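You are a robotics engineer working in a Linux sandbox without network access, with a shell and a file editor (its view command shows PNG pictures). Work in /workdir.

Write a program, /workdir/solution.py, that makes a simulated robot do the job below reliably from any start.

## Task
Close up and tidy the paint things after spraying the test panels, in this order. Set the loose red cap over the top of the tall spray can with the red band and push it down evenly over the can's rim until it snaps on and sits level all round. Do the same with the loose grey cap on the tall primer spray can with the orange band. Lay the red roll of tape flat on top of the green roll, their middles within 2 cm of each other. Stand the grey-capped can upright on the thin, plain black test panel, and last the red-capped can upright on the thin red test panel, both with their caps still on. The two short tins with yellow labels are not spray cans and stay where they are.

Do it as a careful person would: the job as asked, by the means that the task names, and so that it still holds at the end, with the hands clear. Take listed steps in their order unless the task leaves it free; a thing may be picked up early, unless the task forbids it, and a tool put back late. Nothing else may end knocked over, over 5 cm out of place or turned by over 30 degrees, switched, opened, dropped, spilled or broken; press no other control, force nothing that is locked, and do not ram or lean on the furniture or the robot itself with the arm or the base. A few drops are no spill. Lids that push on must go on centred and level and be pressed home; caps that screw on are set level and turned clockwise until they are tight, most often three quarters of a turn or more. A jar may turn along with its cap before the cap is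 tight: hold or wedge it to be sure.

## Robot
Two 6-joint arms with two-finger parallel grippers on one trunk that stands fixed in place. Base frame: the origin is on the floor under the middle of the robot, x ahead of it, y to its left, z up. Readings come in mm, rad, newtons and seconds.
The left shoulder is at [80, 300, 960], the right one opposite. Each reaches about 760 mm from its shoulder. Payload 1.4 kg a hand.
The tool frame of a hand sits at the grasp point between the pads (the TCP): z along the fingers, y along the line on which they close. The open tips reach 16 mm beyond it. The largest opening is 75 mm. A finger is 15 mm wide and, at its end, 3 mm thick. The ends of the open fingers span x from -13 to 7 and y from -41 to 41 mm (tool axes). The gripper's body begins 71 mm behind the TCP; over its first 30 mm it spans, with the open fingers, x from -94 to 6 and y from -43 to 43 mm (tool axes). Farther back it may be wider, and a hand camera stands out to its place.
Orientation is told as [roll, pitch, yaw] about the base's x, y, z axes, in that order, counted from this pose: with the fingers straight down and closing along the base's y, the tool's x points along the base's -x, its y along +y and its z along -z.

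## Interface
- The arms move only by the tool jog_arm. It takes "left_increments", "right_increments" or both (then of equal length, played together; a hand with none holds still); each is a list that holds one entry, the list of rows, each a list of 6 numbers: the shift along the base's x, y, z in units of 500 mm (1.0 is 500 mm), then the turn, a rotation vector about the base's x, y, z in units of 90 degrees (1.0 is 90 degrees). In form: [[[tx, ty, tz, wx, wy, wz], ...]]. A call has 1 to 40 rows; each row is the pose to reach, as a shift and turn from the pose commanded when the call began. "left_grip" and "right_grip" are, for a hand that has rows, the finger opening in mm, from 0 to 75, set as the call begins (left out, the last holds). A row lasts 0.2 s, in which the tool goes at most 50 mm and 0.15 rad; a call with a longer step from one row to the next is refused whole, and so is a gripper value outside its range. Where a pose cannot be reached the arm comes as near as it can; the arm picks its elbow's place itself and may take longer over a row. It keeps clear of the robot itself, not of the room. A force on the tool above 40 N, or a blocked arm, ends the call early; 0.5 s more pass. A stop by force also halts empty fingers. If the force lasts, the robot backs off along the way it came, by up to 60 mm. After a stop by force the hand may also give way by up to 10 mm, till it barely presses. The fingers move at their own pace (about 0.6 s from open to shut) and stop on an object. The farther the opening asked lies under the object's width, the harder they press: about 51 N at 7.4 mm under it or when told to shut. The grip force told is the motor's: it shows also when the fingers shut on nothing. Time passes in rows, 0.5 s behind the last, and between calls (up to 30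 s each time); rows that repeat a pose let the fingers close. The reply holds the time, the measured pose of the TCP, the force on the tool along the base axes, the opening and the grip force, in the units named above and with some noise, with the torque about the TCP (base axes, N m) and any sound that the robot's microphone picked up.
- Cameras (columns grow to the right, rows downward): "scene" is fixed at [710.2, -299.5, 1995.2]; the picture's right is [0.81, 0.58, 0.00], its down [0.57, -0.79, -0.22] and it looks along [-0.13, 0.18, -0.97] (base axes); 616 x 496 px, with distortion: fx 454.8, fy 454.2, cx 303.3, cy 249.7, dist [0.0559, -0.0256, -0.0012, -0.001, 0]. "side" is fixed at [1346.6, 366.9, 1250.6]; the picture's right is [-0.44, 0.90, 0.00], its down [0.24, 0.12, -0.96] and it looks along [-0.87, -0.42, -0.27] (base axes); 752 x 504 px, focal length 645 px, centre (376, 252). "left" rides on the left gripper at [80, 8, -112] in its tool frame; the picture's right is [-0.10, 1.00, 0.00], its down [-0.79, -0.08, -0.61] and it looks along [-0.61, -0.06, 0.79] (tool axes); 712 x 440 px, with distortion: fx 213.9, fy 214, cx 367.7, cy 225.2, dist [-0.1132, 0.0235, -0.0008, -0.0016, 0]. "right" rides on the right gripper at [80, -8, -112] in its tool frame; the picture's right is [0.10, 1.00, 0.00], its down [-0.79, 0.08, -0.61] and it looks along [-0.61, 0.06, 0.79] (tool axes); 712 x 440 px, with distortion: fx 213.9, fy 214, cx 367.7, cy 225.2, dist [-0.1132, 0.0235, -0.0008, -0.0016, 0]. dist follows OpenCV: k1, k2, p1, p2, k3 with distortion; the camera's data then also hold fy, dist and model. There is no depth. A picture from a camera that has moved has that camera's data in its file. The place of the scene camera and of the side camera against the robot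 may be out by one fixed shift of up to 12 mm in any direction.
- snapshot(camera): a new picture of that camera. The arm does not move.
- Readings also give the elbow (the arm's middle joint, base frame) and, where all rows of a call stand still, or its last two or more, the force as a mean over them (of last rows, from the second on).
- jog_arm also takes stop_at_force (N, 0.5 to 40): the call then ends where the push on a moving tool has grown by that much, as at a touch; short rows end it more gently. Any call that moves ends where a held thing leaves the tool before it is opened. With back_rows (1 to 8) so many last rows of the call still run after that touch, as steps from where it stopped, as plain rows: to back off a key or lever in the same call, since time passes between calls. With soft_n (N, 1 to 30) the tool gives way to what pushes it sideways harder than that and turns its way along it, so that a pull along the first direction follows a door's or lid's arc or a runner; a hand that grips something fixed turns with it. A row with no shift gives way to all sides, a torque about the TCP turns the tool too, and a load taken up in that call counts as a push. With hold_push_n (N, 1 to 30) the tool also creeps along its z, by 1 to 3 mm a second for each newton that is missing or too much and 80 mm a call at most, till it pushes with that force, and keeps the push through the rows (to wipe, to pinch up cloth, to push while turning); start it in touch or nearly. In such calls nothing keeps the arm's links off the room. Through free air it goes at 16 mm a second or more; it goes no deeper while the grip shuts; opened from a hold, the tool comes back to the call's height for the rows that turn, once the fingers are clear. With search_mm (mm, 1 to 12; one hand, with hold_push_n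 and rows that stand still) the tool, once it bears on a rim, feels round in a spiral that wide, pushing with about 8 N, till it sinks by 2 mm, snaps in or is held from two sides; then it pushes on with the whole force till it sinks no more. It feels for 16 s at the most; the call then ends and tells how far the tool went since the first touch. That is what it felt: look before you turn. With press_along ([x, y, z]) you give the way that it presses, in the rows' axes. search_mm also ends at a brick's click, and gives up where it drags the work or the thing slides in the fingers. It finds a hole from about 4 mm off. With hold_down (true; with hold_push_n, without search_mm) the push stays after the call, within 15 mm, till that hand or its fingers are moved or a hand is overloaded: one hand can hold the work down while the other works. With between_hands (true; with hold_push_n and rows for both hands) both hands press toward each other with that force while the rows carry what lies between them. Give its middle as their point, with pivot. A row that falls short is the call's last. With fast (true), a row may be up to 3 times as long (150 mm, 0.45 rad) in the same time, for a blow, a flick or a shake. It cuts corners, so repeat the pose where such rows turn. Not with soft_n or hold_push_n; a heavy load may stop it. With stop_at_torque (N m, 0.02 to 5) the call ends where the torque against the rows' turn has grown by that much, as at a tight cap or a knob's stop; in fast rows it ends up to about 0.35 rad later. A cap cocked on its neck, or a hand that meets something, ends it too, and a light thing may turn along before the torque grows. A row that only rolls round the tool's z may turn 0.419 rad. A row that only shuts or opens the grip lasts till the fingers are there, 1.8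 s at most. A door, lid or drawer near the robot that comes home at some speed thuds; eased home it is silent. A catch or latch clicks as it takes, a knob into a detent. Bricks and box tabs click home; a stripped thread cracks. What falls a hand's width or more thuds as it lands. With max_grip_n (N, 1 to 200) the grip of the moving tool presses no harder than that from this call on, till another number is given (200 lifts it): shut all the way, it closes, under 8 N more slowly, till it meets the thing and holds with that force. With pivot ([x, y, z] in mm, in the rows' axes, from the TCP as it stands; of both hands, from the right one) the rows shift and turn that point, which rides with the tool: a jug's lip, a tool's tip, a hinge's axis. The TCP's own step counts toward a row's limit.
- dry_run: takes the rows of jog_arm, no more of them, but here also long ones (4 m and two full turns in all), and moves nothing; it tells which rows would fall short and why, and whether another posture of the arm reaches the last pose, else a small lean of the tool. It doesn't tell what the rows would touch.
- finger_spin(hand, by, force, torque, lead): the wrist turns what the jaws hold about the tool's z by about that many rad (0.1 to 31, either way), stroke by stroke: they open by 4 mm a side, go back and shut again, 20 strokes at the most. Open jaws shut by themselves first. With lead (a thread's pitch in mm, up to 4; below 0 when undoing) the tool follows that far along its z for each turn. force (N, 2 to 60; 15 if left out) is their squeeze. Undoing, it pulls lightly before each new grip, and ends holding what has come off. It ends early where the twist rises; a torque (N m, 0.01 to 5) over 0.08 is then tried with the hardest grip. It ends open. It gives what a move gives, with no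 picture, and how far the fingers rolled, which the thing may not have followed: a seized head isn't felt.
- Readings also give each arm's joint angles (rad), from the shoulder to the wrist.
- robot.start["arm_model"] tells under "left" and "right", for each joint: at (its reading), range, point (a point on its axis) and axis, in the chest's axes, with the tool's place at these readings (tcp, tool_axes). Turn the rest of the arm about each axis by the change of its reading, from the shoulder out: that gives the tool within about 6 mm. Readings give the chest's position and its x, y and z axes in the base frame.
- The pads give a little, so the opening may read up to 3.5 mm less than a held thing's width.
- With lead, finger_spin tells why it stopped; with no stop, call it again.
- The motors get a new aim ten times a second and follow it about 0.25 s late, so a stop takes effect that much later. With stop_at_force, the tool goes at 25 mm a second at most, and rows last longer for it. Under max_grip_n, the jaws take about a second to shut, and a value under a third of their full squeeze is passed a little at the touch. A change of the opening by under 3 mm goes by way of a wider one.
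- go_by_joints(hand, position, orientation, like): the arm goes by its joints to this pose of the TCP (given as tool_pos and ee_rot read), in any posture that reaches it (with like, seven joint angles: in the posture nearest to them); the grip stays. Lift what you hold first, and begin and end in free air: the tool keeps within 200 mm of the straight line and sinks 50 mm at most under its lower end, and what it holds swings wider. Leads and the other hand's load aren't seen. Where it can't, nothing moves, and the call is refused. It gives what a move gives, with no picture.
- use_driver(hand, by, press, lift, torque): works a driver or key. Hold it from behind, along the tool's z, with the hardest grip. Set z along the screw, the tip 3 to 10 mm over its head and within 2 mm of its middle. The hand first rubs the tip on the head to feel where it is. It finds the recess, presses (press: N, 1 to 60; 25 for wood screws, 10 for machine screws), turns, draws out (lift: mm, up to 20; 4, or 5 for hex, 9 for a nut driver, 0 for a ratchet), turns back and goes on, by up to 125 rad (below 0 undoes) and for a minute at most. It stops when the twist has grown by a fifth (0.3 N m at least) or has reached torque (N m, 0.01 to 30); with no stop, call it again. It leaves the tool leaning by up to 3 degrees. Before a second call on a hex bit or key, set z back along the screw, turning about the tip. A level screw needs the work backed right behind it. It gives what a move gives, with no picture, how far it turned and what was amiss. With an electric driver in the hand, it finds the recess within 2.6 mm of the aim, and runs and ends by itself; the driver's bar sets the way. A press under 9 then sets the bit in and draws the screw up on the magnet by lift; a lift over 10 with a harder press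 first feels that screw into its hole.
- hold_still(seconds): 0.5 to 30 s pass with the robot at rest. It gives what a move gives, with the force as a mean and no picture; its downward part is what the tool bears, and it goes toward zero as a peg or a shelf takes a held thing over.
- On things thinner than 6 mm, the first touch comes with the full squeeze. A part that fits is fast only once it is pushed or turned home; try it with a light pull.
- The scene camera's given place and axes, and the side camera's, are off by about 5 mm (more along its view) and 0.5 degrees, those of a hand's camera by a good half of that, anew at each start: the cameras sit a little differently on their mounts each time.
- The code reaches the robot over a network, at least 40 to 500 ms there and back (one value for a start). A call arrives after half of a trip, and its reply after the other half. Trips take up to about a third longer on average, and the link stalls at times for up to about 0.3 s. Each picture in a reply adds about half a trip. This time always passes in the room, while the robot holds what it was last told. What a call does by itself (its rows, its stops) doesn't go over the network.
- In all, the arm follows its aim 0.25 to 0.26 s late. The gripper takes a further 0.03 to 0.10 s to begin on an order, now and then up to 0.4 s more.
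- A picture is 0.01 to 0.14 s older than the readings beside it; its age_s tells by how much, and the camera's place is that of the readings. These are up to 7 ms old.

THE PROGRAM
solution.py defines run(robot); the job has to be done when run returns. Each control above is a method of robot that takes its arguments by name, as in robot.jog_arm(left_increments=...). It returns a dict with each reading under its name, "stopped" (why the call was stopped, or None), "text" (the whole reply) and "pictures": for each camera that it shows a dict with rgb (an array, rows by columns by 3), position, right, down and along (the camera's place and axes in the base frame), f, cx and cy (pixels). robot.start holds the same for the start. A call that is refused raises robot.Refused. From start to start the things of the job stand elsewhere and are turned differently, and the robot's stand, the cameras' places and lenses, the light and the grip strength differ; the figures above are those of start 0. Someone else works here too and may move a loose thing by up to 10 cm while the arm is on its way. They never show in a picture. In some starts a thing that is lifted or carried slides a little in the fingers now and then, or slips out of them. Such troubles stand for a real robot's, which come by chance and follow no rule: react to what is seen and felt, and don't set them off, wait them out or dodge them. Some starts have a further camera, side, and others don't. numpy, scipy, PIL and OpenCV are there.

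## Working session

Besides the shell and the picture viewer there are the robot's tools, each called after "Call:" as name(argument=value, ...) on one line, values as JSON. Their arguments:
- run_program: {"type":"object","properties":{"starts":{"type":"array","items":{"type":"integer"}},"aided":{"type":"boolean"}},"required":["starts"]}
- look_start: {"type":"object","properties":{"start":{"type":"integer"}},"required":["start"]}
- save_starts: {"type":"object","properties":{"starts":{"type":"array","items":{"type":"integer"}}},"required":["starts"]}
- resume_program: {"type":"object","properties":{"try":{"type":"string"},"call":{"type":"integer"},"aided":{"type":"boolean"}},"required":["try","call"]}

Start 0 reads:
t: 0.0
left_tool_pos: [397.6, 297.7, 885.0]
left_ee_rot: [-0.007, -0.002, -0.01]
left_wrist_force: [-0.6, -0.1, 0.4]
left_wrist_torque: [-0.02, -0.02, -0.01]
left_gripper_width: 74.9
left_grip_force: 0.1
left_joint angles: [0.005, 0.468, 0.0, 1.627, 1.045, 1.564, -0.005]
left_elbow: [197.5, 299.6, 1195.5]
right_tool_pos: [398.9, -299.8, 885.1]
right_ee_rot: [0.005, -0.009, 0.003]
right_wrist_force: [-0.1, -1.2, 0.1]
right_wrist_torque: [-0.04, 0.03, -0.01]
right_gripper_width: 75.0
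right_grip_force: 0.0
right_joint angles: [-0.002, 0.466, 0.0, 1.627, 1.04, 1.566, -0.005]
right_elbow: [198.8, -298.8, 1197.4]
chest position: [0.0, -0.0, 959.9]
chest axes: [[1.0, 0.0, 0.0], [0.0, 1.0, 0.0], [0.0, 0.0, 1.0]]
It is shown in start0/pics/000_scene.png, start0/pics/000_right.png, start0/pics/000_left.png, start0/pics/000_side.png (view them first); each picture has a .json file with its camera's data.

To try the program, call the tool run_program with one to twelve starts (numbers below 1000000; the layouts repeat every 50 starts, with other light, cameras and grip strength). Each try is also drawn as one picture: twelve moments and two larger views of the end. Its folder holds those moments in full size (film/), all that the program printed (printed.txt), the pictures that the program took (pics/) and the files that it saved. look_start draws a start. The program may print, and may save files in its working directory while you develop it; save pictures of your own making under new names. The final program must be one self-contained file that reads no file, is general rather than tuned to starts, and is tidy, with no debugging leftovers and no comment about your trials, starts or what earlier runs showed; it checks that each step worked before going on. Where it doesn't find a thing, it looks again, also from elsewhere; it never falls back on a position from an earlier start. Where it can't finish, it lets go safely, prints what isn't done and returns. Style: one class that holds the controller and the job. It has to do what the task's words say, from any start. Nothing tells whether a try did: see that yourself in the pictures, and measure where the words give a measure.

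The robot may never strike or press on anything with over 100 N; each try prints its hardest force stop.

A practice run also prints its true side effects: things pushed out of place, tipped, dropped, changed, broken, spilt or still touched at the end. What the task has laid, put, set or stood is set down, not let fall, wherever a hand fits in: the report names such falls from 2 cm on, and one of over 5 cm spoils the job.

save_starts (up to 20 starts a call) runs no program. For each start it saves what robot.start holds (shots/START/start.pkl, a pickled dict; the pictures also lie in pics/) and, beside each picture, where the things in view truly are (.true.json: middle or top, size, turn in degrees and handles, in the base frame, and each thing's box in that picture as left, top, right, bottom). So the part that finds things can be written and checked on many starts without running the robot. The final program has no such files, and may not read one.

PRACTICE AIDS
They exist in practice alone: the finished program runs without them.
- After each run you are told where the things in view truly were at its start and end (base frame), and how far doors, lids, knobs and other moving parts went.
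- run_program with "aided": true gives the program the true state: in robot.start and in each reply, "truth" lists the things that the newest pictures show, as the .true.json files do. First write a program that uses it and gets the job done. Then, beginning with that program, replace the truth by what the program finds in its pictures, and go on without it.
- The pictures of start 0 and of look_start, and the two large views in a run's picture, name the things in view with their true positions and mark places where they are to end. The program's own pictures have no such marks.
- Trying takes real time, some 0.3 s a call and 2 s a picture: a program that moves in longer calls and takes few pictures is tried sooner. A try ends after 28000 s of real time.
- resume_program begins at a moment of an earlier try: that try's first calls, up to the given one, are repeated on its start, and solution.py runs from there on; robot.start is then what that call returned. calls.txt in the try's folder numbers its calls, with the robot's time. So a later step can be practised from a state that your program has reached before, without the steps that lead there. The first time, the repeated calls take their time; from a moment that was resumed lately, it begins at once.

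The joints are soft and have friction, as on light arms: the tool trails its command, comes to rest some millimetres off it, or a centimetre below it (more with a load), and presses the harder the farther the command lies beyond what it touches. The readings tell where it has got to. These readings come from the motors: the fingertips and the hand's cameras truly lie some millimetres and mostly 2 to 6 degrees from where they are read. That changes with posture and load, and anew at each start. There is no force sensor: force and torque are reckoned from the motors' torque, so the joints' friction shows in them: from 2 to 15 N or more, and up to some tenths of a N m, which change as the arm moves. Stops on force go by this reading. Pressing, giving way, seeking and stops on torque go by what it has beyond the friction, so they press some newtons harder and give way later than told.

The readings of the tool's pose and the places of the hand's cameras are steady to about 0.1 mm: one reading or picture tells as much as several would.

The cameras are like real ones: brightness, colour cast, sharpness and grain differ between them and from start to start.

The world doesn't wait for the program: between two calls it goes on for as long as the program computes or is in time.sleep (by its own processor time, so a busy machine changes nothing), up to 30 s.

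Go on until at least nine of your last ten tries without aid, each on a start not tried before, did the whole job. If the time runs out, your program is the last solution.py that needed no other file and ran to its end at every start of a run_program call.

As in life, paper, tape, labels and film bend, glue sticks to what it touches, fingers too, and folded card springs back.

```bash
cd /workdir; ls -laR . | head -50; cat start0/pics/*.json; nproc; free -g; python3 -V; pip list 2>/dev/null
```

```text
.:
total 16
drwxr-xr-x  4 agent agent 4096 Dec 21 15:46 .
drwxr-xr-x 22 root  root  4096 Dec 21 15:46 ..
drwxr-xr-x  2 agent agent 4096 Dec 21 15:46 pics
drwxr-xr-x  3 agent agent 4096 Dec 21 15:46 start0

./pics:
total 8
drwxr-xr-x 2 agent agent 4096 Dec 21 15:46 .
drwxr-xr-x 4 agent agent 4096 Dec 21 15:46 ..

./start0:
total 12
drwxr-xr-x 3 agent agent 4096 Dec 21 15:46 .
drwxr-xr-x 4 agent agent 4096 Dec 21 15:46 ..
drwxr-xr-x 2 agent agent 4096 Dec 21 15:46 pics

./start0/pics:
total 1572
drwxr-xr-x 2 agent agent   4096 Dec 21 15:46 .
drwxr-xr-x 3 agent agent   4096 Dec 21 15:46 ..
-rw-r--r-- 1 agent agent    276 Jan  1  1970 000_left.json
-rw-r--r-- 1 agent agent 362198 Jan  1  1970 000_left.png
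-rw-r--r-- 1 agent agent    274 Jan  1  1970 000_right.json
-rw-r--r-- 1 agent agent 369211 Jan  1  1970 000_right.png
-rw-r--r-- 1 agent agent    274 Jan  1  1970 000_scene.json
-rw-r--r-- 1 agent agent 391700 Jan  1  1970 000_scene.png
-rw-r--r-- 1 agent agent    196 Jan  1  1970 000_side.json
-rw-r--r-- 1 agent agent 452607 Jan  1  1970 000_side.png
{"position": [317.5, 306.8, 996.0], "right": [0.1057, 0.9944, -0.006], "down": [0.7854, -0.0798, 0.6137], "along": [0.6098, -0.0696, -0.7895], "f": 213.9, "cx": 367.7, "cy": 225.2, "fy": 214.0, "dist": [-0.1132, 0.0235, -0.0008, -0.0016, 0], "model": "radial", "age_s": 0.021}{"position": [318.1, -308.4, 995.9], "right": [-0.1024, 0.9947, 0.0058], "down": [0.782, 0.0768, 0.6185], "along": [0.6148, 0.0679, -0.7858], "f": 213.9, "cx": 367.7, "cy": 225.2, "fy": 214.0, "dist": [-0.1132, 0.0235, -0.0008, -0.0016, 0], "model": "radial", "age_s": 0.05}{"position": [710.2, -299.5, 1995.2], "right": [0.8148, 0.5798, 0.0], "down": [0.5653, -0.7943, -0.2225], "along": [-0.129, 0.1813, -0.9749], "f": 454.8, "cx": 303.3, "cy": 249.7, "fy": 454.2, "dist": [0.0559, -0.0256, -0.0012, -0.001, 0], "model": "radial", "age_s": 0.021}{"position": [1346.6, 366.9, 1250.6], "right": [-0.4383, 0.8988, 0.0], "down": [0.2384, 0.1162, -0.9642], "along": [-0.8666, -0.4226, -0.2652], "f": 644.7, "cx": 376.0, "cy": 252.0, "age_s": 0.04}2
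               total        used        free      shared  buff/cache   available
Mem:               3           0           3           0           0           3
Swap:              0           0           0
Python 3.13.15
```

View /workdir/start0/pics/000_scene.png

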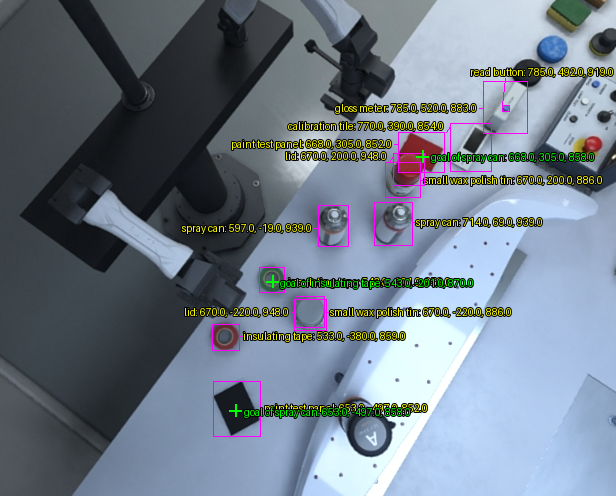

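View /workdir/start0/pics/000_right.png

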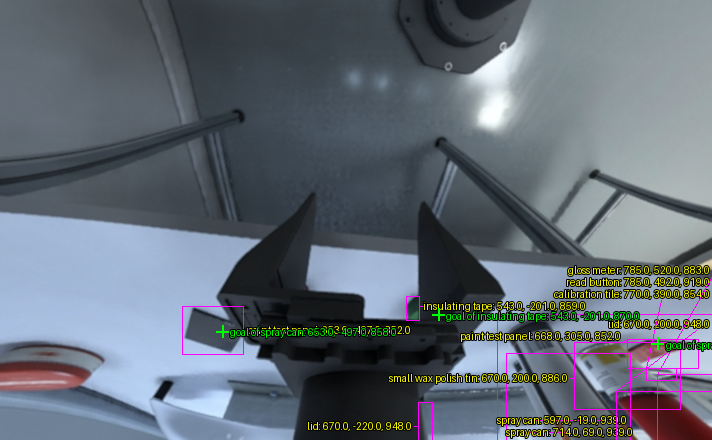

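View /workdir/start0/pics/000_left.png

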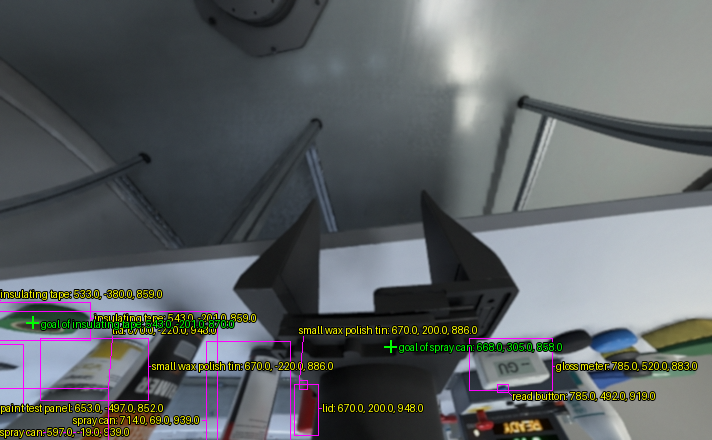

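View /workdir/start0/pics/000_side.png

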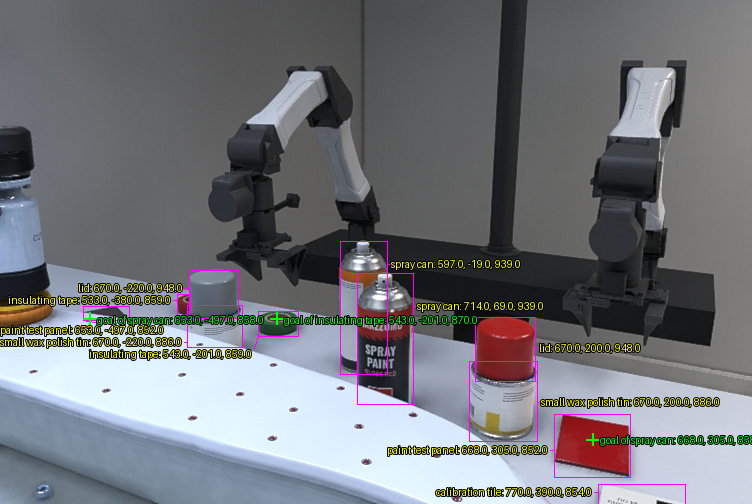

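Call:
save_starts(starts=[0,1,2,3,4,5,6,7,8,9,10,11,12,13,14,15,16,17,18,19])

```text
shots/0: start.pkl, pics/000_scene.true.json, pics/000_right.true.json, pics/000_left.true.json, pics/000_side.true.json
shots/1: start.pkl, pics/000_scene.true.json, pics/000_right.true.json, pics/000_left.true.json, pics/000_side.true.json
shots/2: start.pkl, pics/000_scene.true.json, pics/000_right.true.json, pics/000_left.true.json, pics/000_side.true.json
shots/3: start.pkl, pics/000_scene.true.json, pics/000_right.true.json, pics/000_left.true.json, pics/000_side.true.json
shots/4: start.pkl, pics/000_scene.true.json, pics/000_right.true.json, pics/000_left.true.json, pics/000_side.true.json
shots/5: start.pkl, pics/000_scene.true.json, pics/000_right.true.json, pics/000_left.true.json, pics/000_side.true.json
shots/6: start.pkl, pics/000_scene.true.json, pics/000_right.true.json, pics/000_left.true.json, pics/000_side.true.json
shots/7: start.pkl, pics/000_scene.true.json, pics/000_right.true.json, pics/000_left.true.json, pics/000_side.true.json
shots/8: start.pkl, pics/000_scene.true.json, pics/000_right.true.json, pics/000_left.true.json, pics/000_side.true.json
shots/9: start.pkl, pics/000_scene.true.json, pics/000_right.true.json, pics/000_left.true.json, pics/000_side.true.json
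shots/10: start.pkl, pics/000_scene.true.json, pics/000_right.true.json, pics/000_left.true.json, pics/000_side.true.json
shots/11: start.pkl, pics/000_scene.true.json, pics/000_right.true.json, pics/000_left.true.json, pics/000_side.true.json
shots/12: start.pkl, pics/000_scene.true.json, pics/000_right.true.json, pics/000_left.true.json, pics/000_side.true.json
shots/13: start.pkl, pics/000_scene.true.json, pics/000_right.true.json, pics/000_left.true.json, pics/000_side.true.json
shots/14: start.pkl, pics/000_scene.true.json, pics/000_right.true.json, pics/000_left.true.json, pics/000_side.true.json
shots/15: start.pkl, pics/000_scene.true.json, pics/000_right.true.json, pics/000_left.true.json, pics/000_side.true.json
shots/16: start.pkl, pics/000_scene.true.json, pics/000_right.true.json, pics/000_left.true.json, pics/000_side.true.json
shots/17: start.pkl, pics/000_scene.true.json, pics/000_right.true.json, pics/000_left.true.json, pics/000_side.true.json
shots/18: start.pkl, pics/000_scene.true.json, pics/000_right.true.json, pics/000_left.true.json, pics/000_side.true.json
shots/19: start.pkl, pics/000_scene.true.json, pics/000_right.true.json, pics/000_left.true.json, pics/000_side.true.json
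```

```bash
cd /workdir; ls shots/0 shots/0/pics; cat shots/0/pics/000_scene.true.json; echo; python3 -c "
import pickle,numpy as np
s=pickle.load(open('shots/0/start.pkl','rb'))
def show(d,ind=0):
    for k,v in d.items():
        if isinstance(v,dict):
            print(' '*ind+k+':'); show(v,ind+2)
        elif isinstance(v,np.ndarray): print(' '*ind+k,v.shape,v.dtype)
        else: print(' '*ind+k,repr(v)[:1500])
show(s)
"; python3 -c "
import cv2, scipy, numpy, PIL; print(cv2.__version__, scipy.__version__, numpy.__version__, PIL.__version__)
import matplotlib"
```

```text
shots/0:
pics
start.pkl

shots/0/pics:
000_left.json
000_left.png
000_left.true.json
000_right.json
000_right.png
000_right.true.json
000_scene.json
000_scene.png
000_scene.true.json
000_side.json
000_side.png
000_side.true.json
{"time_s": 0.0, "things": [{"name": "spray can", "centre": [714.0, 69.0, 939.0], "size": [66.0, 66.0, 179.0], "yaw": 106.0, "tilt": 0, "foot_top_z": [850.0, 1029.0], "box": [374, 202, 412, 245]}, {"name": "spray can", "centre": [597.0, -19.0, 939.0], "size": [66.0, 66.0, 179.0], "yaw": -171.0, "tilt": 0, "foot_top_z": [850.0, 1029.0], "box": [318, 205, 348, 246]}, {"name": "insulating tape", "centre": [533.0, -380.0, 859.0], "size": [62.0, 62.0, 19.0], "yaw": 70.0, "tilt": 0, "foot_top_z": [850.0, 869.0], "box": [212, 324, 239, 350]}, {"name": "insulating tape", "centre": [543.0, -201.0, 859.0], "size": [62.0, 62.0, 19.0], "yaw": -98.0, "tilt": 0, "foot_top_z": [850.0, 869.0], "box": [259, 267, 284, 292]}, {"name": "paint test panel", "centre": [653.0, -497.0, 852.0], "size": [100.0, 75.0, 5.0], "yaw": -28.0, "tilt": 0, "foot_top_z": [850.0, 855.0], "box": [213, 381, 260, 436]}, {"name": "paint test panel", "centre": [668.0, 305.0, 852.0], "size": [100.0, 75.0, 5.0], "yaw":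 6.0, "tilt": 0, "foot_top_z": [850.0, 855.0], "box": [398, 132, 444, 172]}, {"name": "small wax polish tin", "centre": [670.0, -220.0, 886.0], "size": [74.0, 74.0, 72.0], "yaw": -90.0, "tilt": 0, "foot_top_z": [850.0, 922.0], "box": [294, 299, 326, 330]}, {"name": "small wax polish tin", "centre": [670.0, 200.0, 886.0], "size": [74.0, 74.0, 72.0], "yaw": -90.0, "tilt": 0, "foot_top_z": [850.0, 922.0], "box": [385, 162, 420, 197]}, {"name": "lid", "centre": [670.0, -220.0, 948.0], "size": [66.0, 66.0, 51.0], "yaw": -90.0, "tilt": 0, "foot_top_z": [922.0, 973.0], "box": [295, 296, 324, 327]}, {"name": "lid", "centre": [670.0, 200.0, 948.0], "size": [66.0, 66.0, 51.0], "yaw": -90.0, "tilt": 0, "foot_top_z": [922.0, 973.0], "box": [393, 153, 424, 185]}, {"name": "calibration tile", "centre": [770.0, 390.0, 854.0], "size": [130.0, 50.0, 8.0], "yaw": -88.0, "tilt": 0, "foot_top_z": [850.0, 858.0], "box": [450, 123, 491, 171]}, {"name": "read button", "centre": [785.0, 492.0, 919.0], "handles": [[785.0, 492.0, 923.0]], "moves": "slides", "axis": [0.0, 0.0, -1.0], "now": -0.0, "shut_open": [0.0, 3.0], "box": [502, 105, 509, 111]}, {"name": "gloss meter", "centre": [785.0, 520.0, 883.0], "size": [116.0, 38.0, 66.0], "yaw": -90.0, "tilt": 0, "foot_top_z": [850.0, 916.0], "box": [483, 81, 527, 133]}]}
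stopped None
text 't: 0.0\nleft_tool_pos: [397.6, 297.7, 885.0]\nleft_ee_rot: [-0.007, -0.002, -0.01]\nleft_wrist_force: [-0.6, -0.1, 0.4]\nleft_wrist_torque: [-0.02, -0.02, -0.01]\nleft_gripper_width: 74.9\nleft_grip_force: 0.1\nleft_joint angles: [0.005, 0.468, 0.0, 1.627, 1.045, 1.564, -0.005]\nleft_elbow: [197.5, 299.6, 1195.5]\nright_tool_pos: [398.9, -299.8, 885.1]\nright_ee_rot: [0.005, -0.009, 0.003]\nright_wrist_force: [-0.1, -1.2, 0.1]\nright_wrist_torque: [-0.04, 0.03, -0.01]\nright_gripper_width: 75.0\nright_grip_force: 0.0\nright_joint angles: [-0.002, 0.466, 0.0, 1.627, 1.04, 1.566, -0.005]\nright_elbow: [198.8, -298.8, 1197.4]\nchest position: [0.0, -0.0, 959.9]\nchest axes: [[1.0, 0.0, 0.0], [0.0, 1.0, 0.0], [0.0, 0.0, 1.0]]'
t 0.0
left_tool_pos [397.6, 297.7, 885.0]
left_ee_rot [-0.007, -0.002, -0.01]
left_wrist_force [-0.6, -0.1, 0.4]
left_wrist_torque [-0.02, -0.02, -0.01]
left_gripper_width 74.9
left_grip_force 0.1
left_joint angles [0.005, 0.468, 0.0, 1.627, 1.045, 1.564, -0.005]
left_elbow [197.5, 299.6, 1195.5]
right_tool_pos [398.9, -299.8, 885.1]
right_ee_rot [0.005, -0.009, 0.003]
right_wrist_force [-0.1, -1.2, 0.1]
right_wrist_torque [-0.04, 0.03, -0.01]
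right_gripper_width 75.0
right_grip_force 0.0
right_joint angles [-0.002, 0.466, 0.0, 1.627, 1.04, 1.566, -0.005]
right_elbow [198.8, -298.8, 1197.4]
chest position [0.0, -0.0, 959.9]
chest axes [[1.0, 0.0, 0.0], [0.0, 1.0, 0.0], [0.0, 0.0, 1.0]]
pictures:
  scene:
    position (3,) float64
    right (3,) float64
    down (3,) float64
    along (3,) float64
    f 454.8
    cx 303.3
    cy 249.7
    fy 454.2
    dist (5,) float64
    model 'radial'
    age_s 0.021
    rgb (496, 616, 3) uint8
  right:
    position (3,) float64
    right (3,) float64
    down (3,) float64
    along (3,) float64
    f 213.9
    cx 367.7
    cy 225.2
    fy 214.0
    dist (5,) float64
    model 'radial'
    age_s 0.05
    rgb (440, 712, 3) uint8
  left:
    position (3,) float64
    right (3,) float64
    down (3,) float64
    along (3,) float64
    f 213.9
    cx 367.7
    cy 225.2
    fy 214.0
    dist (5,) float64
    model 'radial'
    age_s 0.021
    rgb (440, 712, 3) uint8
  side:
    position (3,) float64
    right (3,) float64
    down (3,) float64
    along (3,) float64
    f 644.7
    cx 376.0
    cy 252.0
    age_s 0.04
    rgb (504, 752, 3) uint8
arm_model:
  left:
    at [0.00454, 0.46688, 0.0, 1.62647, 1.04615, 1.56434, -0.00576]
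    range [[-2.58309, 3.01942], [-1.53589, 2.05949], [0.0, 0.0], [0.03491, 3.05433], [-1.53589, 1.53589], [0.03491, 3.10669], [-2.05949, 2.05949]]
    point [[60.0, 300.0, -40.9], [80.0, 299.9, 0.0], [80.0, 299.9, 0.0], [198.8, 299.3, 235.7], [441.1, 298.2, 165.4], [480.7, 298.1, 91.5], [441.3, 298.0, 56.1]]
    axis [[0.0, 0.0, -1.0], [0.0046, 1.0, 0.0], [0.0, 0.0, 0.0], [0.0046, 1.0, 0.0], [0.0046, 1.0, 0.0], [1.0, -0.0046, 0.0021], [-0.002, 0.0065, 1.0]]
    slides [False, False, False, False, False, False, False]
    tcp [397.6, 297.6, -75.0]
    tool_axes [[-0.9999, 0.0103, -0.0021], [0.0103, 0.9999, -0.0064], [0.002, -0.0065, -1.0]]
  right:
    at [-0.00157, 0.46653, 0.0, 1.62612, 1.04074, 1.56486, -0.00489]
    range [[-2.58309, 3.01942], [-1.53589, 2.05949], [0.0, 0.0], [0.03491, 3.05433], [-1.53589, 1.53589], [0.03491, 3.10669], [-2.05949, 2.05949]]
    point [[60.0, -300.0, -40.9], [80.0, -300.0, 0.0], [80.0, -300.0, 0.0], [198.7, -300.2, 235.8], [441.0, -300.6, 165.7], [481.2, -300.6, 92.0], [441.9, -300.4, 56.4]]
    axis [[0.0, 0.0, 1.0], [0.0015, 1.0, 0.0], [0.0, 0.0, 0.0], [0.0015, 1.0, 0.0], [0.0015, 1.0, 0.0], [-1.0, 0.0015, -0.0082], [0.0082, 0.0059, -0.9999]]
    slides [False, False, False, False, False, False, False]
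    tcp [399.0, -299.7, -74.9]
    tool_axes [[-1.0, -0.0033, -0.0083], [-0.0033, 1.0, 0.0058], [0.0082, 0.0059, -0.9999]]
4.12.0 1.16.1 2.3.5 12.3.0Traceback (most recent call last):
  File "<string>", line 3, in <module>
    import matplotlib
ModuleNotFoundError: No module named 'matplotlib'
```

Call:
save_starts(starts=[20,21,22,23,24,25,26,27,28,29,30,31,32,33,34,35,36,37,38,39])

```text
shots/20: start.pkl, pics/000_scene.true.json, pics/000_right.true.json, pics/000_left.true.json, pics/000_side.true.json
shots/21: start.pkl, pics/000_scene.true.json, pics/000_right.true.json, pics/000_left.true.json, pics/000_side.true.json
shots/22: start.pkl, pics/000_scene.true.json, pics/000_right.true.json, pics/000_left.true.json, pics/000_side.true.json
shots/23: start.pkl, pics/000_scene.true.json, pics/000_right.true.json, pics/000_left.true.json, pics/000_side.true.json
shots/24: start.pkl, pics/000_scene.true.json, pics/000_right.true.json, pics/000_left.true.json, pics/000_side.true.json
shots/25: start.pkl, pics/000_scene.true.json, pics/000_right.true.json, pics/000_left.true.json, pics/000_side.true.json
shots/26: start.pkl, pics/000_scene.true.json, pics/000_right.true.json, pics/000_left.true.json, pics/000_side.true.json
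shots/27: start.pkl, pics/000_scene.true.json, pics/000_right.true.json, pics/000_left.true.json, pics/000_side.true.json
shots/28: start.pkl, pics/000_scene.true.json, pics/000_right.true.json, pics/000_left.true.json, pics/000_side.true.json
shots/29: start.pkl, pics/000_scene.true.json, pics/000_right.true.json, pics/000_left.true.json, pics/000_side.true.json
shots/30: start.pkl, pics/000_scene.true.json, pics/000_right.true.json, pics/000_left.true.json, pics/000_side.true.json
shots/31: start.pkl, pics/000_scene.true.json, pics/000_right.true.json, pics/000_left.true.json, pics/000_side.true.json
shots/32: start.pkl, pics/000_scene.true.json, pics/000_right.true.json, pics/000_left.true.json, pics/000_side.true.json
shots/33: start.pkl, pics/000_scene.true.json, pics/000_right.true.json, pics/000_left.true.json, pics/000_side.true.json
shots/34: start.pkl, pics/000_scene.true.json, pics/000_right.true.json, pics/000_left.true.json, pics/000_side.true.json
shots/35: start.pkl, pics/000_scene.true.json, pics/000_right.true.json, pics/000_left.true.json, pics/000_side.true.json
shots/36: start.pkl, pics/000_scene.true.json, pics/000_right.true.json, pics/000_left.true.json, pics/000_side.true.json
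shots/37: start.pkl, pics/000_scene.true.json, pics/000_right.true.json, pics/000_left.true.json, pics/000_side.true.json
shots/38: start.pkl, pics/000_scene.true.json, pics/000_right.true.json, pics/000_left.true.json, pics/000_side.true.json
shots/39: start.pkl, pics/000_scene.true.json, pics/000_right.true.json, pics/000_left.true.json, pics/000_side.true.json
```

```bash
cd /workdir; cat > tools_layout.py <<'E'
import json,glob,pickle,os
for s in range(40):
    t=json.load(open(f'shots/{s}/pics/000_scene.true.json'))['things']
    st=pickle.load(open(f'shots/{s}/start.pkl','rb'))
    out=[]
    for o in t:
        if o['name'] in('read button',): continue
        c=o['centre']
        out.append(f"{o['name'].split()[-1][:4]}({c[0]:.0f},{c[1]:.0f}"+(f",{o['yaw']:.0f}" if 'panel' in o['name'] else '')+")")
    print(s,list(st['pictures']), set(tuple(o['foot_top_z']) for o in t if 'can' in o['name']),set(tuple(o['size']) for o in t if o['name'] in('spray can','lid','insulating tape')))
    print('   ',' '.join(out))
    p=st['pictures']['scene']; print('    scene',p['position'],p['along'],p['f'],p['rgb'].shape, st['left_tool_pos'], st['chest position'])
E
python3 tools_layout.py
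```

```text
0 ['scene', 'right', 'left', 'side'] {(850.0, 1029.0)} {(62.0, 62.0, 19.0), (66.0, 66.0, 179.0), (66.0, 66.0, 51.0)}
    can(714,69) can(597,-19) tape(533,-380) tape(543,-201) pane(653,-497,-28) pane(668,305,6) tin(670,-220) tin(670,200) lid(670,-220) lid(670,200) tile(770,390) mete(785,520)
    scene [ 710.2 -299.5 1995.2] [-0.129   0.1813 -0.9749] 454.8 (496, 616, 3) [397.6, 297.7, 885.0] [0.0, -0.0, 959.9]
1 ['scene', 'right', 'left', 'side'] {(850.0, 1029.0)} {(62.0, 62.0, 19.0), (66.0, 66.0, 179.0), (66.0, 66.0, 51.0)}
    can(645,77) can(536,-41) tape(606,-368) tape(452,-180) pane(657,-519,40) pane(595,325,-85) tin(620,-220) tin(620,200) lid(620,-220) lid(620,200) tile(720,390) mete(735,520) pad(826,-346) plat(826,-346)
    scene [ 570.6 -146.5 2063.3] [-0.008   0.1309 -0.9914] 373.7 (496, 616, 3) [397.9, 299.1, 885.8] [0.0, -0.0, 960.2]
2 ['scene', 'right', 'left', 'side'] {(850.0, 1029.0)} {(62.0, 62.0, 19.0), (66.0, 66.0, 179.0), (66.0, 66.0, 51.0)}
    can(624,134) can(613,-36) tape(487,-339) tape(446,-160) pane(635,-323,-166) pane(575,368,176) tin(620,250) lid(620,250) tin(620,-170) lid(620,-170) tile(720,440) mete(735,570) pad(826,-296) plat(826,-296)
    scene [ 725.5 -243.4 2293.9] [-0.1604  0.1988 -0.9668] 608.3 (496, 616, 3) [396.7, 297.4, 886.8] [-0.1, 0.0, 960.0]
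3 ['scene', 'right', 'left', 'side'] {(850.0, 1029.0)} {(62.0, 62.0, 19.0), (66.0, 66.0, 179.0), (66.0, 66.0, 51.0)}
    can(541,83) can(520,-32) tape(470,-483) tape(479,-354) pane(605,-341,-12) pane(529,462,6) tin(570,-220) tin(570,200) lid(570,-220) lid(570,200) tile(670,390) mete(685,520) pad(776,-346) plat(776,-346) poli(779,-339)
    scene [ 639.4 -348.7 1978.5] [-0.2406  0.2828 -0.9285] 424.6 (496, 616, 3) [398.1, 303.0, 885.4] [0.2, -0.2, 960.0]
4 ['scene', 'right', 'left', 'side'] {(850.0, 1029.0)} {(62.0, 62.0, 19.0), (66.0, 66.0, 179.0), (66.0, 66.0, 51.0)}
    can(534,54) can(643,-104) tape(535,-386) tape(465,-174) pane(640,-389,-172) pane(562,410,-80) tin(620,-220) tin(620,200) lid(620,-220) lid(620,200) tile(720,390) mete(735,520) pad(826,-346) plat(826,-346)
    scene [ 837.1 -229.9 2317.4] [-0.2528  0.1601 -0.9542] 644.7 (496, 616, 3) [398.4, 300.6, 884.9] [0.0, 0.0, 959.9]
5 ['scene', 'right', 'left', 'side'] {(850.0, 1029.0)} {(62.0, 62.0, 19.0), (66.0, 66.0, 179.0), (66.0, 66.0, 51.0)}
    can(646,65) can(630,-98) tape(462,-365) tape(489,-179) pane(627,-349,166) pane(522,343,-177) tin(620,-220) tin(620,200) lid(620,-220) lid(620,200) tile(720,390) mete(735,520) pad(826,-346) plat(826,-346)
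    scene [ 843.6 -327.9 2245.5] [-0.2389  0.2041 -0.9493] 668.7 (496, 616, 3) [398.1, 300.3, 884.9] [0.0, 0.1, 959.9]
6 ['scene', 'right', 'left', 'side'] {(850.0, 1029.0)} {(62.0, 62.0, 19.0), (66.0, 66.0, 179.0), (66.0, 66.0, 51.0)}
    can(545,118) can(561,0) tape(513,-372) tape(521,-129) pane(621,-321,-93) pane(535,430,43) tin(620,250) lid(620,250) tin(620,-170) lid(620,-170) tile(720,440) mete(735,570) pad(826,-296) plat(826,-296)
    scene [ 444.5  -55.9 1998.8] [ 0.0055  0.0981 -0.9952] 400.5 (496, 616, 3) [397.0, 299.5, 885.5] [0.1, 0.0, 959.9]
7 ['scene', 'right', 'left', 'side'] {(850.0, 1029.0)} {(62.0, 62.0, 19.0), (66.0, 66.0, 179.0), (66.0, 66.0, 51.0)}
    can(690,140) can(659,7) tape(591,-395) tape(583,-253) pane(705,-383,-116) pane(663,400,60) tin(670,250) lid(670,250) tin(670,-170) lid(670,-170) tile(770,440)
    scene [ 441.8  -63.7 2033.7] [ 0.0805  0.0698 -0.9943] 457.1 (496, 616, 3) [399.1, 299.9, 886.8] [0.1, 0.1, 960.1]
8 ['scene', 'right', 'left', 'side'] {(850.0, 1029.0)} {(62.0, 62.0, 19.0), (66.0, 66.0, 179.0), (66.0, 66.0, 51.0)}
    can(553,120) can(538,-53) tape(405,-405) tape(448,-255) pane(579,-459,116) pane(502,373,97) tin(570,250) lid(570,250) tin(570,-170) lid(570,-170) tile(670,440) pad(776,-296) plat(776,-296) mete(685,570) poli(779,-289)
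    scene [ 591.8  -10.5 2051.6] [-0.159   0.0046 -0.9873] 550.9 (496, 616, 3) [393.5, 299.5, 892.6] [0.1, -0.1, 959.9]
9 ['scene', 'right', 'left', 'side'] {(850.0, 1029.0)} {(62.0, 62.0, 19.0), (66.0, 66.0, 179.0), (66.0, 66.0, 51.0)}
    can(535,74) can(576,-56) tape(526,-467) tape(525,-228) pane(665,-343,171) pane(559,444,-121) tin(620,-220) tin(620,200) lid(620,-220) lid(620,200) tile(720,390) mete(735,520) pad(826,-346) plat(826,-346)
    scene [ 566.1  104.5 2037.9] [-0.1351 -0.0794 -0.9876] 466.3 (496, 616, 3) [397.5, 301.0, 884.9] [0.1, 0.0, 960.1]
10 ['scene', 'right', 'left', 'side'] {(850.0, 1029.0)} {(62.0, 62.0, 19.0), (66.0, 66.0, 179.0), (66.0, 66.0, 51.0)}
    can(598,97) can(544,-127) tape(560,-513) tape(557,-390) pane(667,-336,136) pane(616,465,109) tin(620,-220) tin(620,200) lid(620,-220) lid(620,200) tile(720,390) mete(735,520) pad(826,-346) plat(826,-346)
    scene [ 555.1  -90.5 2078.4] [-0.0732  0.0755 -0.9945] 422.0 (496, 616, 3) [398.7, 300.5, 886.0] [-0.1, -0.0, 960.0]
11 ['scene', 'right', 'left', 'side'] {(850.0, 1029.0)} {(62.0, 62.0, 19.0), (66.0, 66.0, 179.0), (66.0, 66.0, 51.0)}
    can(631,115) can(641,-4) tape(481,-442) tape(477,-247) pane(594,-360,-92) pane(574,393,90) tin(620,250) lid(620,250) tin(620,-170) lid(620,-170) tile(720,440) mete(735,570) pad(826,-296) plat(826,-296)
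    scene [ 852.  -191.  2292.3] [-0.2901  0.1246 -0.9489] 668.7 (496, 616, 3) [396.7, 299.0, 886.0] [-0.1, 0.1, 960.2]
12 ['scene', 'right', 'left', 'side'] {(850.0, 1029.0)} {(62.0, 62.0, 19.0), (66.0, 66.0, 179.0), (66.0, 66.0, 51.0)}
    can(570,44) can(641,-61) tape(507,-400) tape(471,-273) pane(630,-458,-118) pane(590,325,155) tin(620,-220) tin(620,200) lid(620,-220) lid(620,200) tile(720,390) mete(735,520) pad(826,-346) plat(826,-346)
    scene [ 674.6 -185.6 2013.2] [-0.1422  0.1505 -0.9783] 435.6 (496, 616, 3) [398.4, 297.4, 886.2] [-0.0, -0.0, 960.0]
13 ['scene', 'right', 'left', 'side'] {(850.0, 1029.0)} {(62.0, 62.0, 19.0), (66.0, 66.0, 179.0), (66.0, 66.0, 51.0)}
    can(504,-29) can(555,-171) tape(486,-478) tape(446,-330) pane(667,-429,35) pane(548,367,34) tin(620,-270) lid(620,-270) tin(620,150) lid(620,150) tile(720,340) mete(735,470) pad(826,-396) plat(826,-396)
    scene [ 554.3 -210.5 2032.7] [-0.1269  0.1434 -0.9815] 393.4 (496, 616, 3) [395.4, 300.4, 886.0] [-0.0, -0.0, 960.0]
14 ['scene', 'right', 'left', 'side'] {(850.0, 1029.0)} {(62.0, 62.0, 19.0), (66.0, 66.0, 179.0), (66.0, 66.0, 51.0)}
    can(594,54) can(517,-84) tape(471,-398) tape(490,-235) pane(632,-282,-96) pane(585,409,102) tin(620,250) lid(620,250) tin(620,-170) lid(620,-170) tile(720,440) mete(735,570) pad(826,-296) plat(826,-296)
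    scene [ 592.  -443.1 2261.1] [-0.1428  0.3201 -0.9366] 583.6 (496, 616, 3) [394.1, 302.4, 890.7] [-0.0, 0.2, 959.8]
15 ['scene', 'right', 'left', 'side'] {(850.0, 1029.0)} {(62.0, 62.0, 19.0), (66.0, 66.0, 179.0), (66.0, 66.0, 51.0)}
    can(627,51) can(545,-86) tape(451,-390) tape(435,-257) pane(613,-410,-116) pane(554,322,-50) tin(620,200) lid(620,200) tin(620,-220) lid(620,-220) tile(720,390) mete(735,520)
    scene [ 655.9 -119.4 2002. ] [-0.178   0.0946 -0.9795] 532.1 (496, 616, 3) [397.0, 303.0, 884.8] [-0.2, -0.0, 960.2]
16 ['scene', 'right', 'left', 'side'] {(850.0, 1029.0)} {(62.0, 62.0, 19.0), (66.0, 66.0, 179.0), (66.0, 66.0, 51.0)}
    can(658,56) can(646,-83) tape(533,-364) tape(561,-196) pane(665,-419,-78) pane(654,300,-170) tin(670,-220) tin(670,200) lid(670,-220) lid(670,200) tile(770,390) mete(785,520)
    scene [ 568.5 -150.  2002.7] [-0.0274  0.118  -0.9926] 441.1 (496, 616, 3) [398.0, 300.9, 885.7] [0.0, 0.0, 960.0]
17 ['scene', 'right', 'left', 'side'] {(850.0, 1029.0)} {(62.0, 62.0, 19.0), (66.0, 66.0, 179.0), (66.0, 66.0, 51.0)}
    can(625,20) can(603,-114) tape(548,-505) tape(586,-227) pane(687,-346,-94) pane(659,441,115) tin(670,-220) tin(670,200) lid(670,-220) lid(670,200) tile(770,390) mete(785,520)
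    scene [ 369.5 -390.7 1984.9] [ 0.1485  0.3249 -0.934 ] 381.3 (496, 616, 3) [396.8, 300.5, 891.4] [-0.2, 0.0, 960.0]
18 ['scene', 'right', 'left', 'side'] {(850.0, 1029.0)} {(62.0, 62.0, 19.0), (66.0, 66.0, 179.0), (66.0, 66.0, 51.0)}
    can(667,149) can(608,20) tape(664,-301) tape(536,-342) pane(689,-450,161) pane(577,383,27) tin(670,250) lid(670,250) tin(670,-170) lid(670,-170) tile(770,440)
    scene [ 563.2  149.  2040.5] [-0.0506 -0.0964 -0.9941] 532.2 (496, 616, 3) [397.3, 302.7, 885.3] [0.2, -0.0, 960.1]
19 ['scene', 'right', 'left', 'side'] {(850.0, 1029.0)} {(62.0, 62.0, 19.0), (66.0, 66.0, 179.0), (66.0, 66.0, 51.0)}
    can(664,80) can(669,-83) tape(494,-501) tape(444,-205) pane(648,-353,114) pane(530,386,50) tin(620,-220) lid(620,-220) tin(620,200) lid(620,200) tile(720,390) mete(735,520) pad(826,-346) plat(826,-346)
    scene [ 667.3 -127.  2015.3] [-0.2107  0.078  -0.9744] 483.4 (496, 616, 3) [395.9, 301.0, 884.8] [-0.2, 0.1, 960.1]
20 ['scene', 'right', 'left', 'side'] {(850.0, 1029.0)} {(62.0, 62.0, 19.0), (66.0, 66.0, 179.0), (66.0, 66.0, 51.0)}
    can(664,87) can(543,-75) tape(510,-443) tape(450,-104) pane(648,-441,-45) pane(567,368,169) tin(620,250) lid(620,250) tin(620,-170) lid(620,-170) tile(720,440) mete(735,570) pad(826,-296) plat(826,-296)
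    scene [ 508.3 -159.8 2045.6] [-0.0585  0.1005 -0.9932] 401.1 (496, 616, 3) [398.5, 301.6, 885.9] [-0.0, -0.1, 959.9]
21 ['scene', 'right', 'left', 'side'] {(850.0, 1029.0)} {(62.0, 62.0, 19.0), (66.0, 66.0, 179.0), (66.0, 66.0, 51.0)}
    can(583,155) can(593,10) tape(456,-377) tape(483,-151) pane(638,-334,121) pane(524,438,-113) tin(620,250) lid(620,250) tin(620,-170) lid(620,-170) tile(720,440) mete(735,570) pad(826,-296) plat(826,-296)
    scene [ 548.  -249.3 1994.7] [-0.0458  0.2738 -0.9607] 427.4 (496, 616, 3) [395.6, 300.1, 886.5] [0.1, 0.1, 960.0]
22 ['scene', 'right', 'left', 'side'] {(850.0, 1029.0)} {(62.0, 62.0, 19.0), (66.0, 66.0, 179.0), (66.0, 66.0, 51.0)}
    can(643,50) can(561,-99) tape(509,-379) tape(497,-261) pane(712,-347,129) pane(601,312,136) tin(670,-220) tin(670,200) lid(670,-220) lid(670,200) tile(770,390) mete(785,520)
    scene [ 737.6   -6.1 1982.1] [-0.2265 -0.0104 -0.974 ] 574.0 (496, 616, 3) [399.6, 301.3, 887.2] [-0.1, -0.0, 960.0]
23 ['scene', 'right', 'left', 'side'] {(850.0, 1029.0)} {(62.0, 62.0, 19.0), (66.0, 66.0, 179.0), (66.0, 66.0, 51.0)}
    can(643,81) can(584,-92) tape(473,-374) tape(466,-227) pane(627,-411,33) pane(595,403,-138) tin(620,-220) tin(620,200) lid(620,-220) lid(620,200) tile(720,390) mete(735,520) pad(826,-346) plat(826,-346)
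    scene [ 578.2 -243.7 2026. ] [-0.0517  0.2297 -0.9719] 410.9 (496, 616, 3) [398.6, 300.9, 886.0] [-0.0, 0.0, 960.0]
24 ['scene', 'right', 'left', 'side'] {(850.0, 1029.0)} {(62.0, 62.0, 19.0), (66.0, 66.0, 179.0), (66.0, 66.0, 51.0)}
    can(635,112) can(592,-74) tape(593,-373) tape(488,-245) pane(660,-504,76) pane(623,331,6) tin(620,-220) tin(620,200) lid(620,-220) lid(620,200) tile(720,390) mete(735,520) pad(826,-346) plat(826,-346)
    scene [ 829.7   47.1 1985.7] [-0.2786 -0.0771 -0.9573] 504.6 (496, 616, 3) [398.2, 299.4, 885.6] [-0.0, -0.0, 960.0]
25 ['scene', 'right', 'left', 'side'] {(850.0, 1029.0)} {(62.0, 62.0, 19.0), (66.0, 66.0, 179.0), (66.0, 66.0, 51.0)}
    can(552,7) can(612,-170) tape(465,-482) tape(460,-228) pane(591,-456,-157) pane(515,376,93) tin(570,-270) lid(570,-270) tin(570,150) lid(570,150) tile(670,340) mete(685,470) pad(776,-396) plat(776,-396) pad(685,610)
    scene [ 940.2   -9.1 2308.4] [-0.3727 -0.0169 -0.9278] 668.7 (496, 616, 3) [397.1, 301.6, 885.4] [0.1, 0.0, 960.1]
26 ['scene', 'right', 'left', 'side'] {(850.0, 1029.0)} {(62.0, 62.0, 19.0), (66.0, 66.0, 179.0), (66.0, 66.0, 51.0)}
    can(577,156) can(537,0) tape(601,-314) tape(431,-188) pane(573,-416,11) pane(468,381,-144) tin(570,250) lid(570,250) tin(570,-170) lid(570,-170) tile(670,440) pad(776,-296) plat(776,-296) mete(685,570) poli(779,-289)
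    scene [ 359.3  312.9 1978.8] [ 0.0951 -0.2507 -0.9634] 436.0 (496, 616, 3) [398.9, 297.4, 886.3] [-0.0, -0.1, 959.7]
27 ['scene', 'right', 'left', 'side'] {(850.0, 1029.0)} {(62.0, 62.0, 19.0), (66.0, 66.0, 179.0), (66.0, 66.0, 51.0)}
    can(645,106) can(666,-46) tape(616,-424) tape(495,-403) pane(719,-362,84) pane(586,309,81) tin(670,-220) tin(670,200) lid(670,-220) lid(670,200) tile(770,390) mete(785,520)
    scene [ 699.8 -233.9 1942.2] [-0.1718  0.1345 -0.9759] 515.4 (496, 616, 3) [397.0, 300.1, 884.7] [0.1, -0.1, 959.9]
28 ['scene', 'right', 'left', 'side'] {(850.0, 1029.0)} {(62.0, 62.0, 19.0), (66.0, 66.0, 179.0), (66.0, 66.0, 51.0)}
    can(626,13) can(571,-92) tape(521,-518) tape(511,-291) pane(653,-415,41) pane(549,303,10) tin(620,-220) tin(620,200) lid(620,-220) lid(620,200) tile(720,390) mete(735,520) pad(826,-346) plat(826,-346)
    scene [ 554.4   33.5 1991.9] [-0.138  -0.0997 -0.9854] 493.7 (496, 616, 3) [398.1, 303.0, 884.9] [-0.1, -0.0, 960.0]
29 ['scene', 'right', 'left', 'side'] {(850.0, 1029.0)} {(62.0, 62.0, 19.0), (66.0, 66.0, 179.0), (66.0, 66.0, 51.0)}
    can(693,-29) can(718,-167) tape(582,-520) tape(519,-292) pane(680,-381,-65) pane(660,400,90) tin(670,-270) lid(670,-270) tin(670,150) lid(670,150) tile(770,340) mete(785,470)
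    scene [ 644.9  -27.7 2046.4] [-0.1435 -0.0103 -0.9896] 439.8 (496, 616, 3) [398.5, 297.3, 885.6] [-0.1, 0.2, 960.3]
30 ['scene', 'right', 'left', 'side'] {(850.0, 1029.0)} {(62.0, 62.0, 19.0), (66.0, 66.0, 179.0), (66.0, 66.0, 51.0)}
    can(490,62) can(459,-83) tape(422,-449) tape(410,-263) pane(558,-496,33) pane(476,341,62) tin(570,200) lid(570,200) tin(570,-220) lid(570,-220) tile(670,390) mete(685,520)
    scene [ 809.   205.1 2323.8] [-0.3172 -0.1802 -0.9311] 667.3 (496, 616, 3) [396.9, 300.9, 885.3] [0.1, 0.1, 959.8]
31 ['scene', 'right', 'left', 'side'] {(850.0, 1029.0)} {(62.0, 62.0, 19.0), (66.0, 66.0, 179.0), (66.0, 66.0, 51.0)}
    can(645,76) can(569,-132) tape(538,-430) tape(441,-318) pane(653,-446,-12) pane(590,478,35) tin(620,-220) tin(620,200) lid(620,-220) lid(620,200) tile(720,390) mete(735,520) pad(826,-346) plat(826,-346)
    scene [ 266.9  -94.4 2061.6] [ 0.2435  0.1506 -0.9581] 493.5 (496, 616, 3) [398.4, 300.1, 885.7] [-0.0, -0.1, 960.0]
32 ['scene', 'right', 'left', 'side'] {(850.0, 1029.0)} {(62.0, 62.0, 19.0), (66.0, 66.0, 179.0), (66.0, 66.0, 51.0)}
    can(603,65) can(571,-91) tape(555,-326) tape(398,-143) pane(543,-502,29) pane(564,396,-86) tin(570,-220) tin(570,200) lid(570,-220) lid(570,200) tile(670,390) mete(685,520) pad(776,-346) plat(776,-346) poli(779,-339)
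    scene [ 675.9  -57.4 2041.2] [-0.1997  0.0711 -0.9773] 551.3 (496, 616, 3) [397.8, 299.2, 884.9] [0.0, -0.0, 959.8]
33 ['scene', 'right', 'left', 'side'] {(850.0, 1029.0)} {(62.0, 62.0, 19.0), (66.0, 66.0, 179.0), (66.0, 66.0, 51.0)}
    can(646,71) can(531,-102) tape(543,-437) tape(469,-223) pane(658,-467,144) pane(617,435,-8) tin(620,-220) tin(620,200) lid(620,-220) lid(620,200) tile(720,390) mete(735,520) pad(826,-346) plat(826,-346)
    scene [ 671.9  -96.2 2071.2] [-0.1332  0.0938 -0.9866] 467.5 (496, 616, 3) [394.1, 299.4, 890.8] [0.2, 0.1, 960.1]
34 ['scene', 'right', 'left', 'side'] {(850.0, 1029.0)} {(62.0, 62.0, 19.0), (66.0, 66.0, 179.0), (66.0, 66.0, 51.0)}
    can(586,111) can(644,-8) tape(443,-438) tape(486,-254) pane(630,-459,-96) pane(518,359,-163) tin(620,-220) tin(620,200) lid(620,-220) lid(620,200) tile(720,390) mete(735,520) pad(826,-346) plat(826,-346)
    scene [ 762.1  -45.2 2004.3] [-0.2933  0.0159 -0.9559] 529.7 (496, 616, 3) [400.0, 303.4, 885.4] [-0.1, -0.0, 960.2]
35 ['scene', 'right', 'left', 'side'] {(850.0, 1029.0)} {(62.0, 62.0, 19.0), (66.0, 66.0, 179.0), (66.0, 66.0, 51.0)}
    can(600,108) can(582,-58) tape(480,-429) tape(460,-203) pane(626,-392,-78) pane(583,466,36) tin(620,250) lid(620,250) tin(620,-170) lid(620,-170) tile(720,440) mete(735,570) pad(826,-296) plat(826,-296)
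    scene [ 687.2   -8.7 2036.9] [-0.1949  0.0392 -0.98  ] 468.5 (496, 616, 3) [397.7, 300.1, 884.3] [0.1, -0.0, 960.0]
36 ['scene', 'right', 'left', 'side'] {(850.0, 1029.0)} {(62.0, 62.0, 19.0), (66.0, 66.0, 179.0), (66.0, 66.0, 51.0)}
    can(652,54) can(638,-134) tape(544,-349) tape(496,-195) pane(705,-447,159) pane(586,306,170) tin(670,-220) tin(670,200) lid(670,-220) lid(670,200) tile(770,390) mete(785,520)
    scene [ 462.5 -307.7 1999.1] [ 0.1526  0.2606 -0.9533] 580.8 (496, 616, 3) [396.8, 303.0, 887.9] [-0.0, 0.1, 959.9]
37 ['scene', 'right', 'left', 'side'] {(850.0, 1029.0)} {(62.0, 62.0, 19.0), (66.0, 66.0, 179.0), (66.0, 66.0, 51.0)}
    can(587,91) can(590,-24) tape(482,-371) tape(458,-176) pane(625,-237,-79) pane(611,408,-29) tin(620,300) lid(620,300) tin(620,-120) lid(620,-120) tile(720,490) pad(826,-246) plat(826,-246)
    scene [ 657.5 -111.  2323.8] [-0.1247  0.1329 -0.9833] 668.7 (496, 616, 3) [399.3, 300.7, 886.5] [0.1, -0.0, 960.1]
38 ['scene', 'right', 'left', 'side'] {(850.0, 1029.0)} {(62.0, 62.0, 19.0), (66.0, 66.0, 179.0), (66.0, 66.0, 51.0)}
    can(544,126) can(617,-50) tape(458,-383) tape(493,-187) pane(640,-369,-122) pane(584,509,77) tin(620,250) lid(620,250) tin(620,-170) lid(620,-170) tile(720,440) mete(735,570) pad(826,-296) plat(826,-296)
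    scene [ 485.2   -2.3 2092. ] [-0.0038  0.0686 -0.9976] 399.3 (496, 616, 3) [397.9, 301.9, 885.9] [-0.0, -0.1, 960.1]
39 ['scene', 'right', 'left', 'side'] {(850.0, 1029.0)} {(62.0, 62.0, 19.0), (66.0, 66.0, 179.0), (66.0, 66.0, 51.0)}
    can(601,-11) can(459,-82) tape(466,-418) tape(437,-288) pane(596,-401,-82) pane(555,320,-114) tin(570,-220) tin(570,200) lid(570,-220) lid(570,200) tile(670,390) mete(685,520) pad(776,-346) plat(776,-346) poli(779,-339)
    scene [ 689.2  167.8 2319.2] [-0.1758 -0.1201 -0.9771] 668.7 (496, 616, 3) [397.8, 299.8, 885.9] [-0.2, 0.0, 960.1]
```

```bash
cd /workdir; mkdir -p view; python3 -c "
import cv2,numpy as np
for k in range(2):
    ims=[cv2.imread(f'shots/{s}/pics/000_scene.png') for s in range(k*9,k*9+9)]
    ims=[cv2.resize(i,(616,496)) for i in ims]
    g=np.vstack([np.hstack(ims[r*3:r*3+3]) for r in range(3)])
    cv2.imwrite(f'view/scene_grid{k}.png',g)
"
```

```text
(no output)
```

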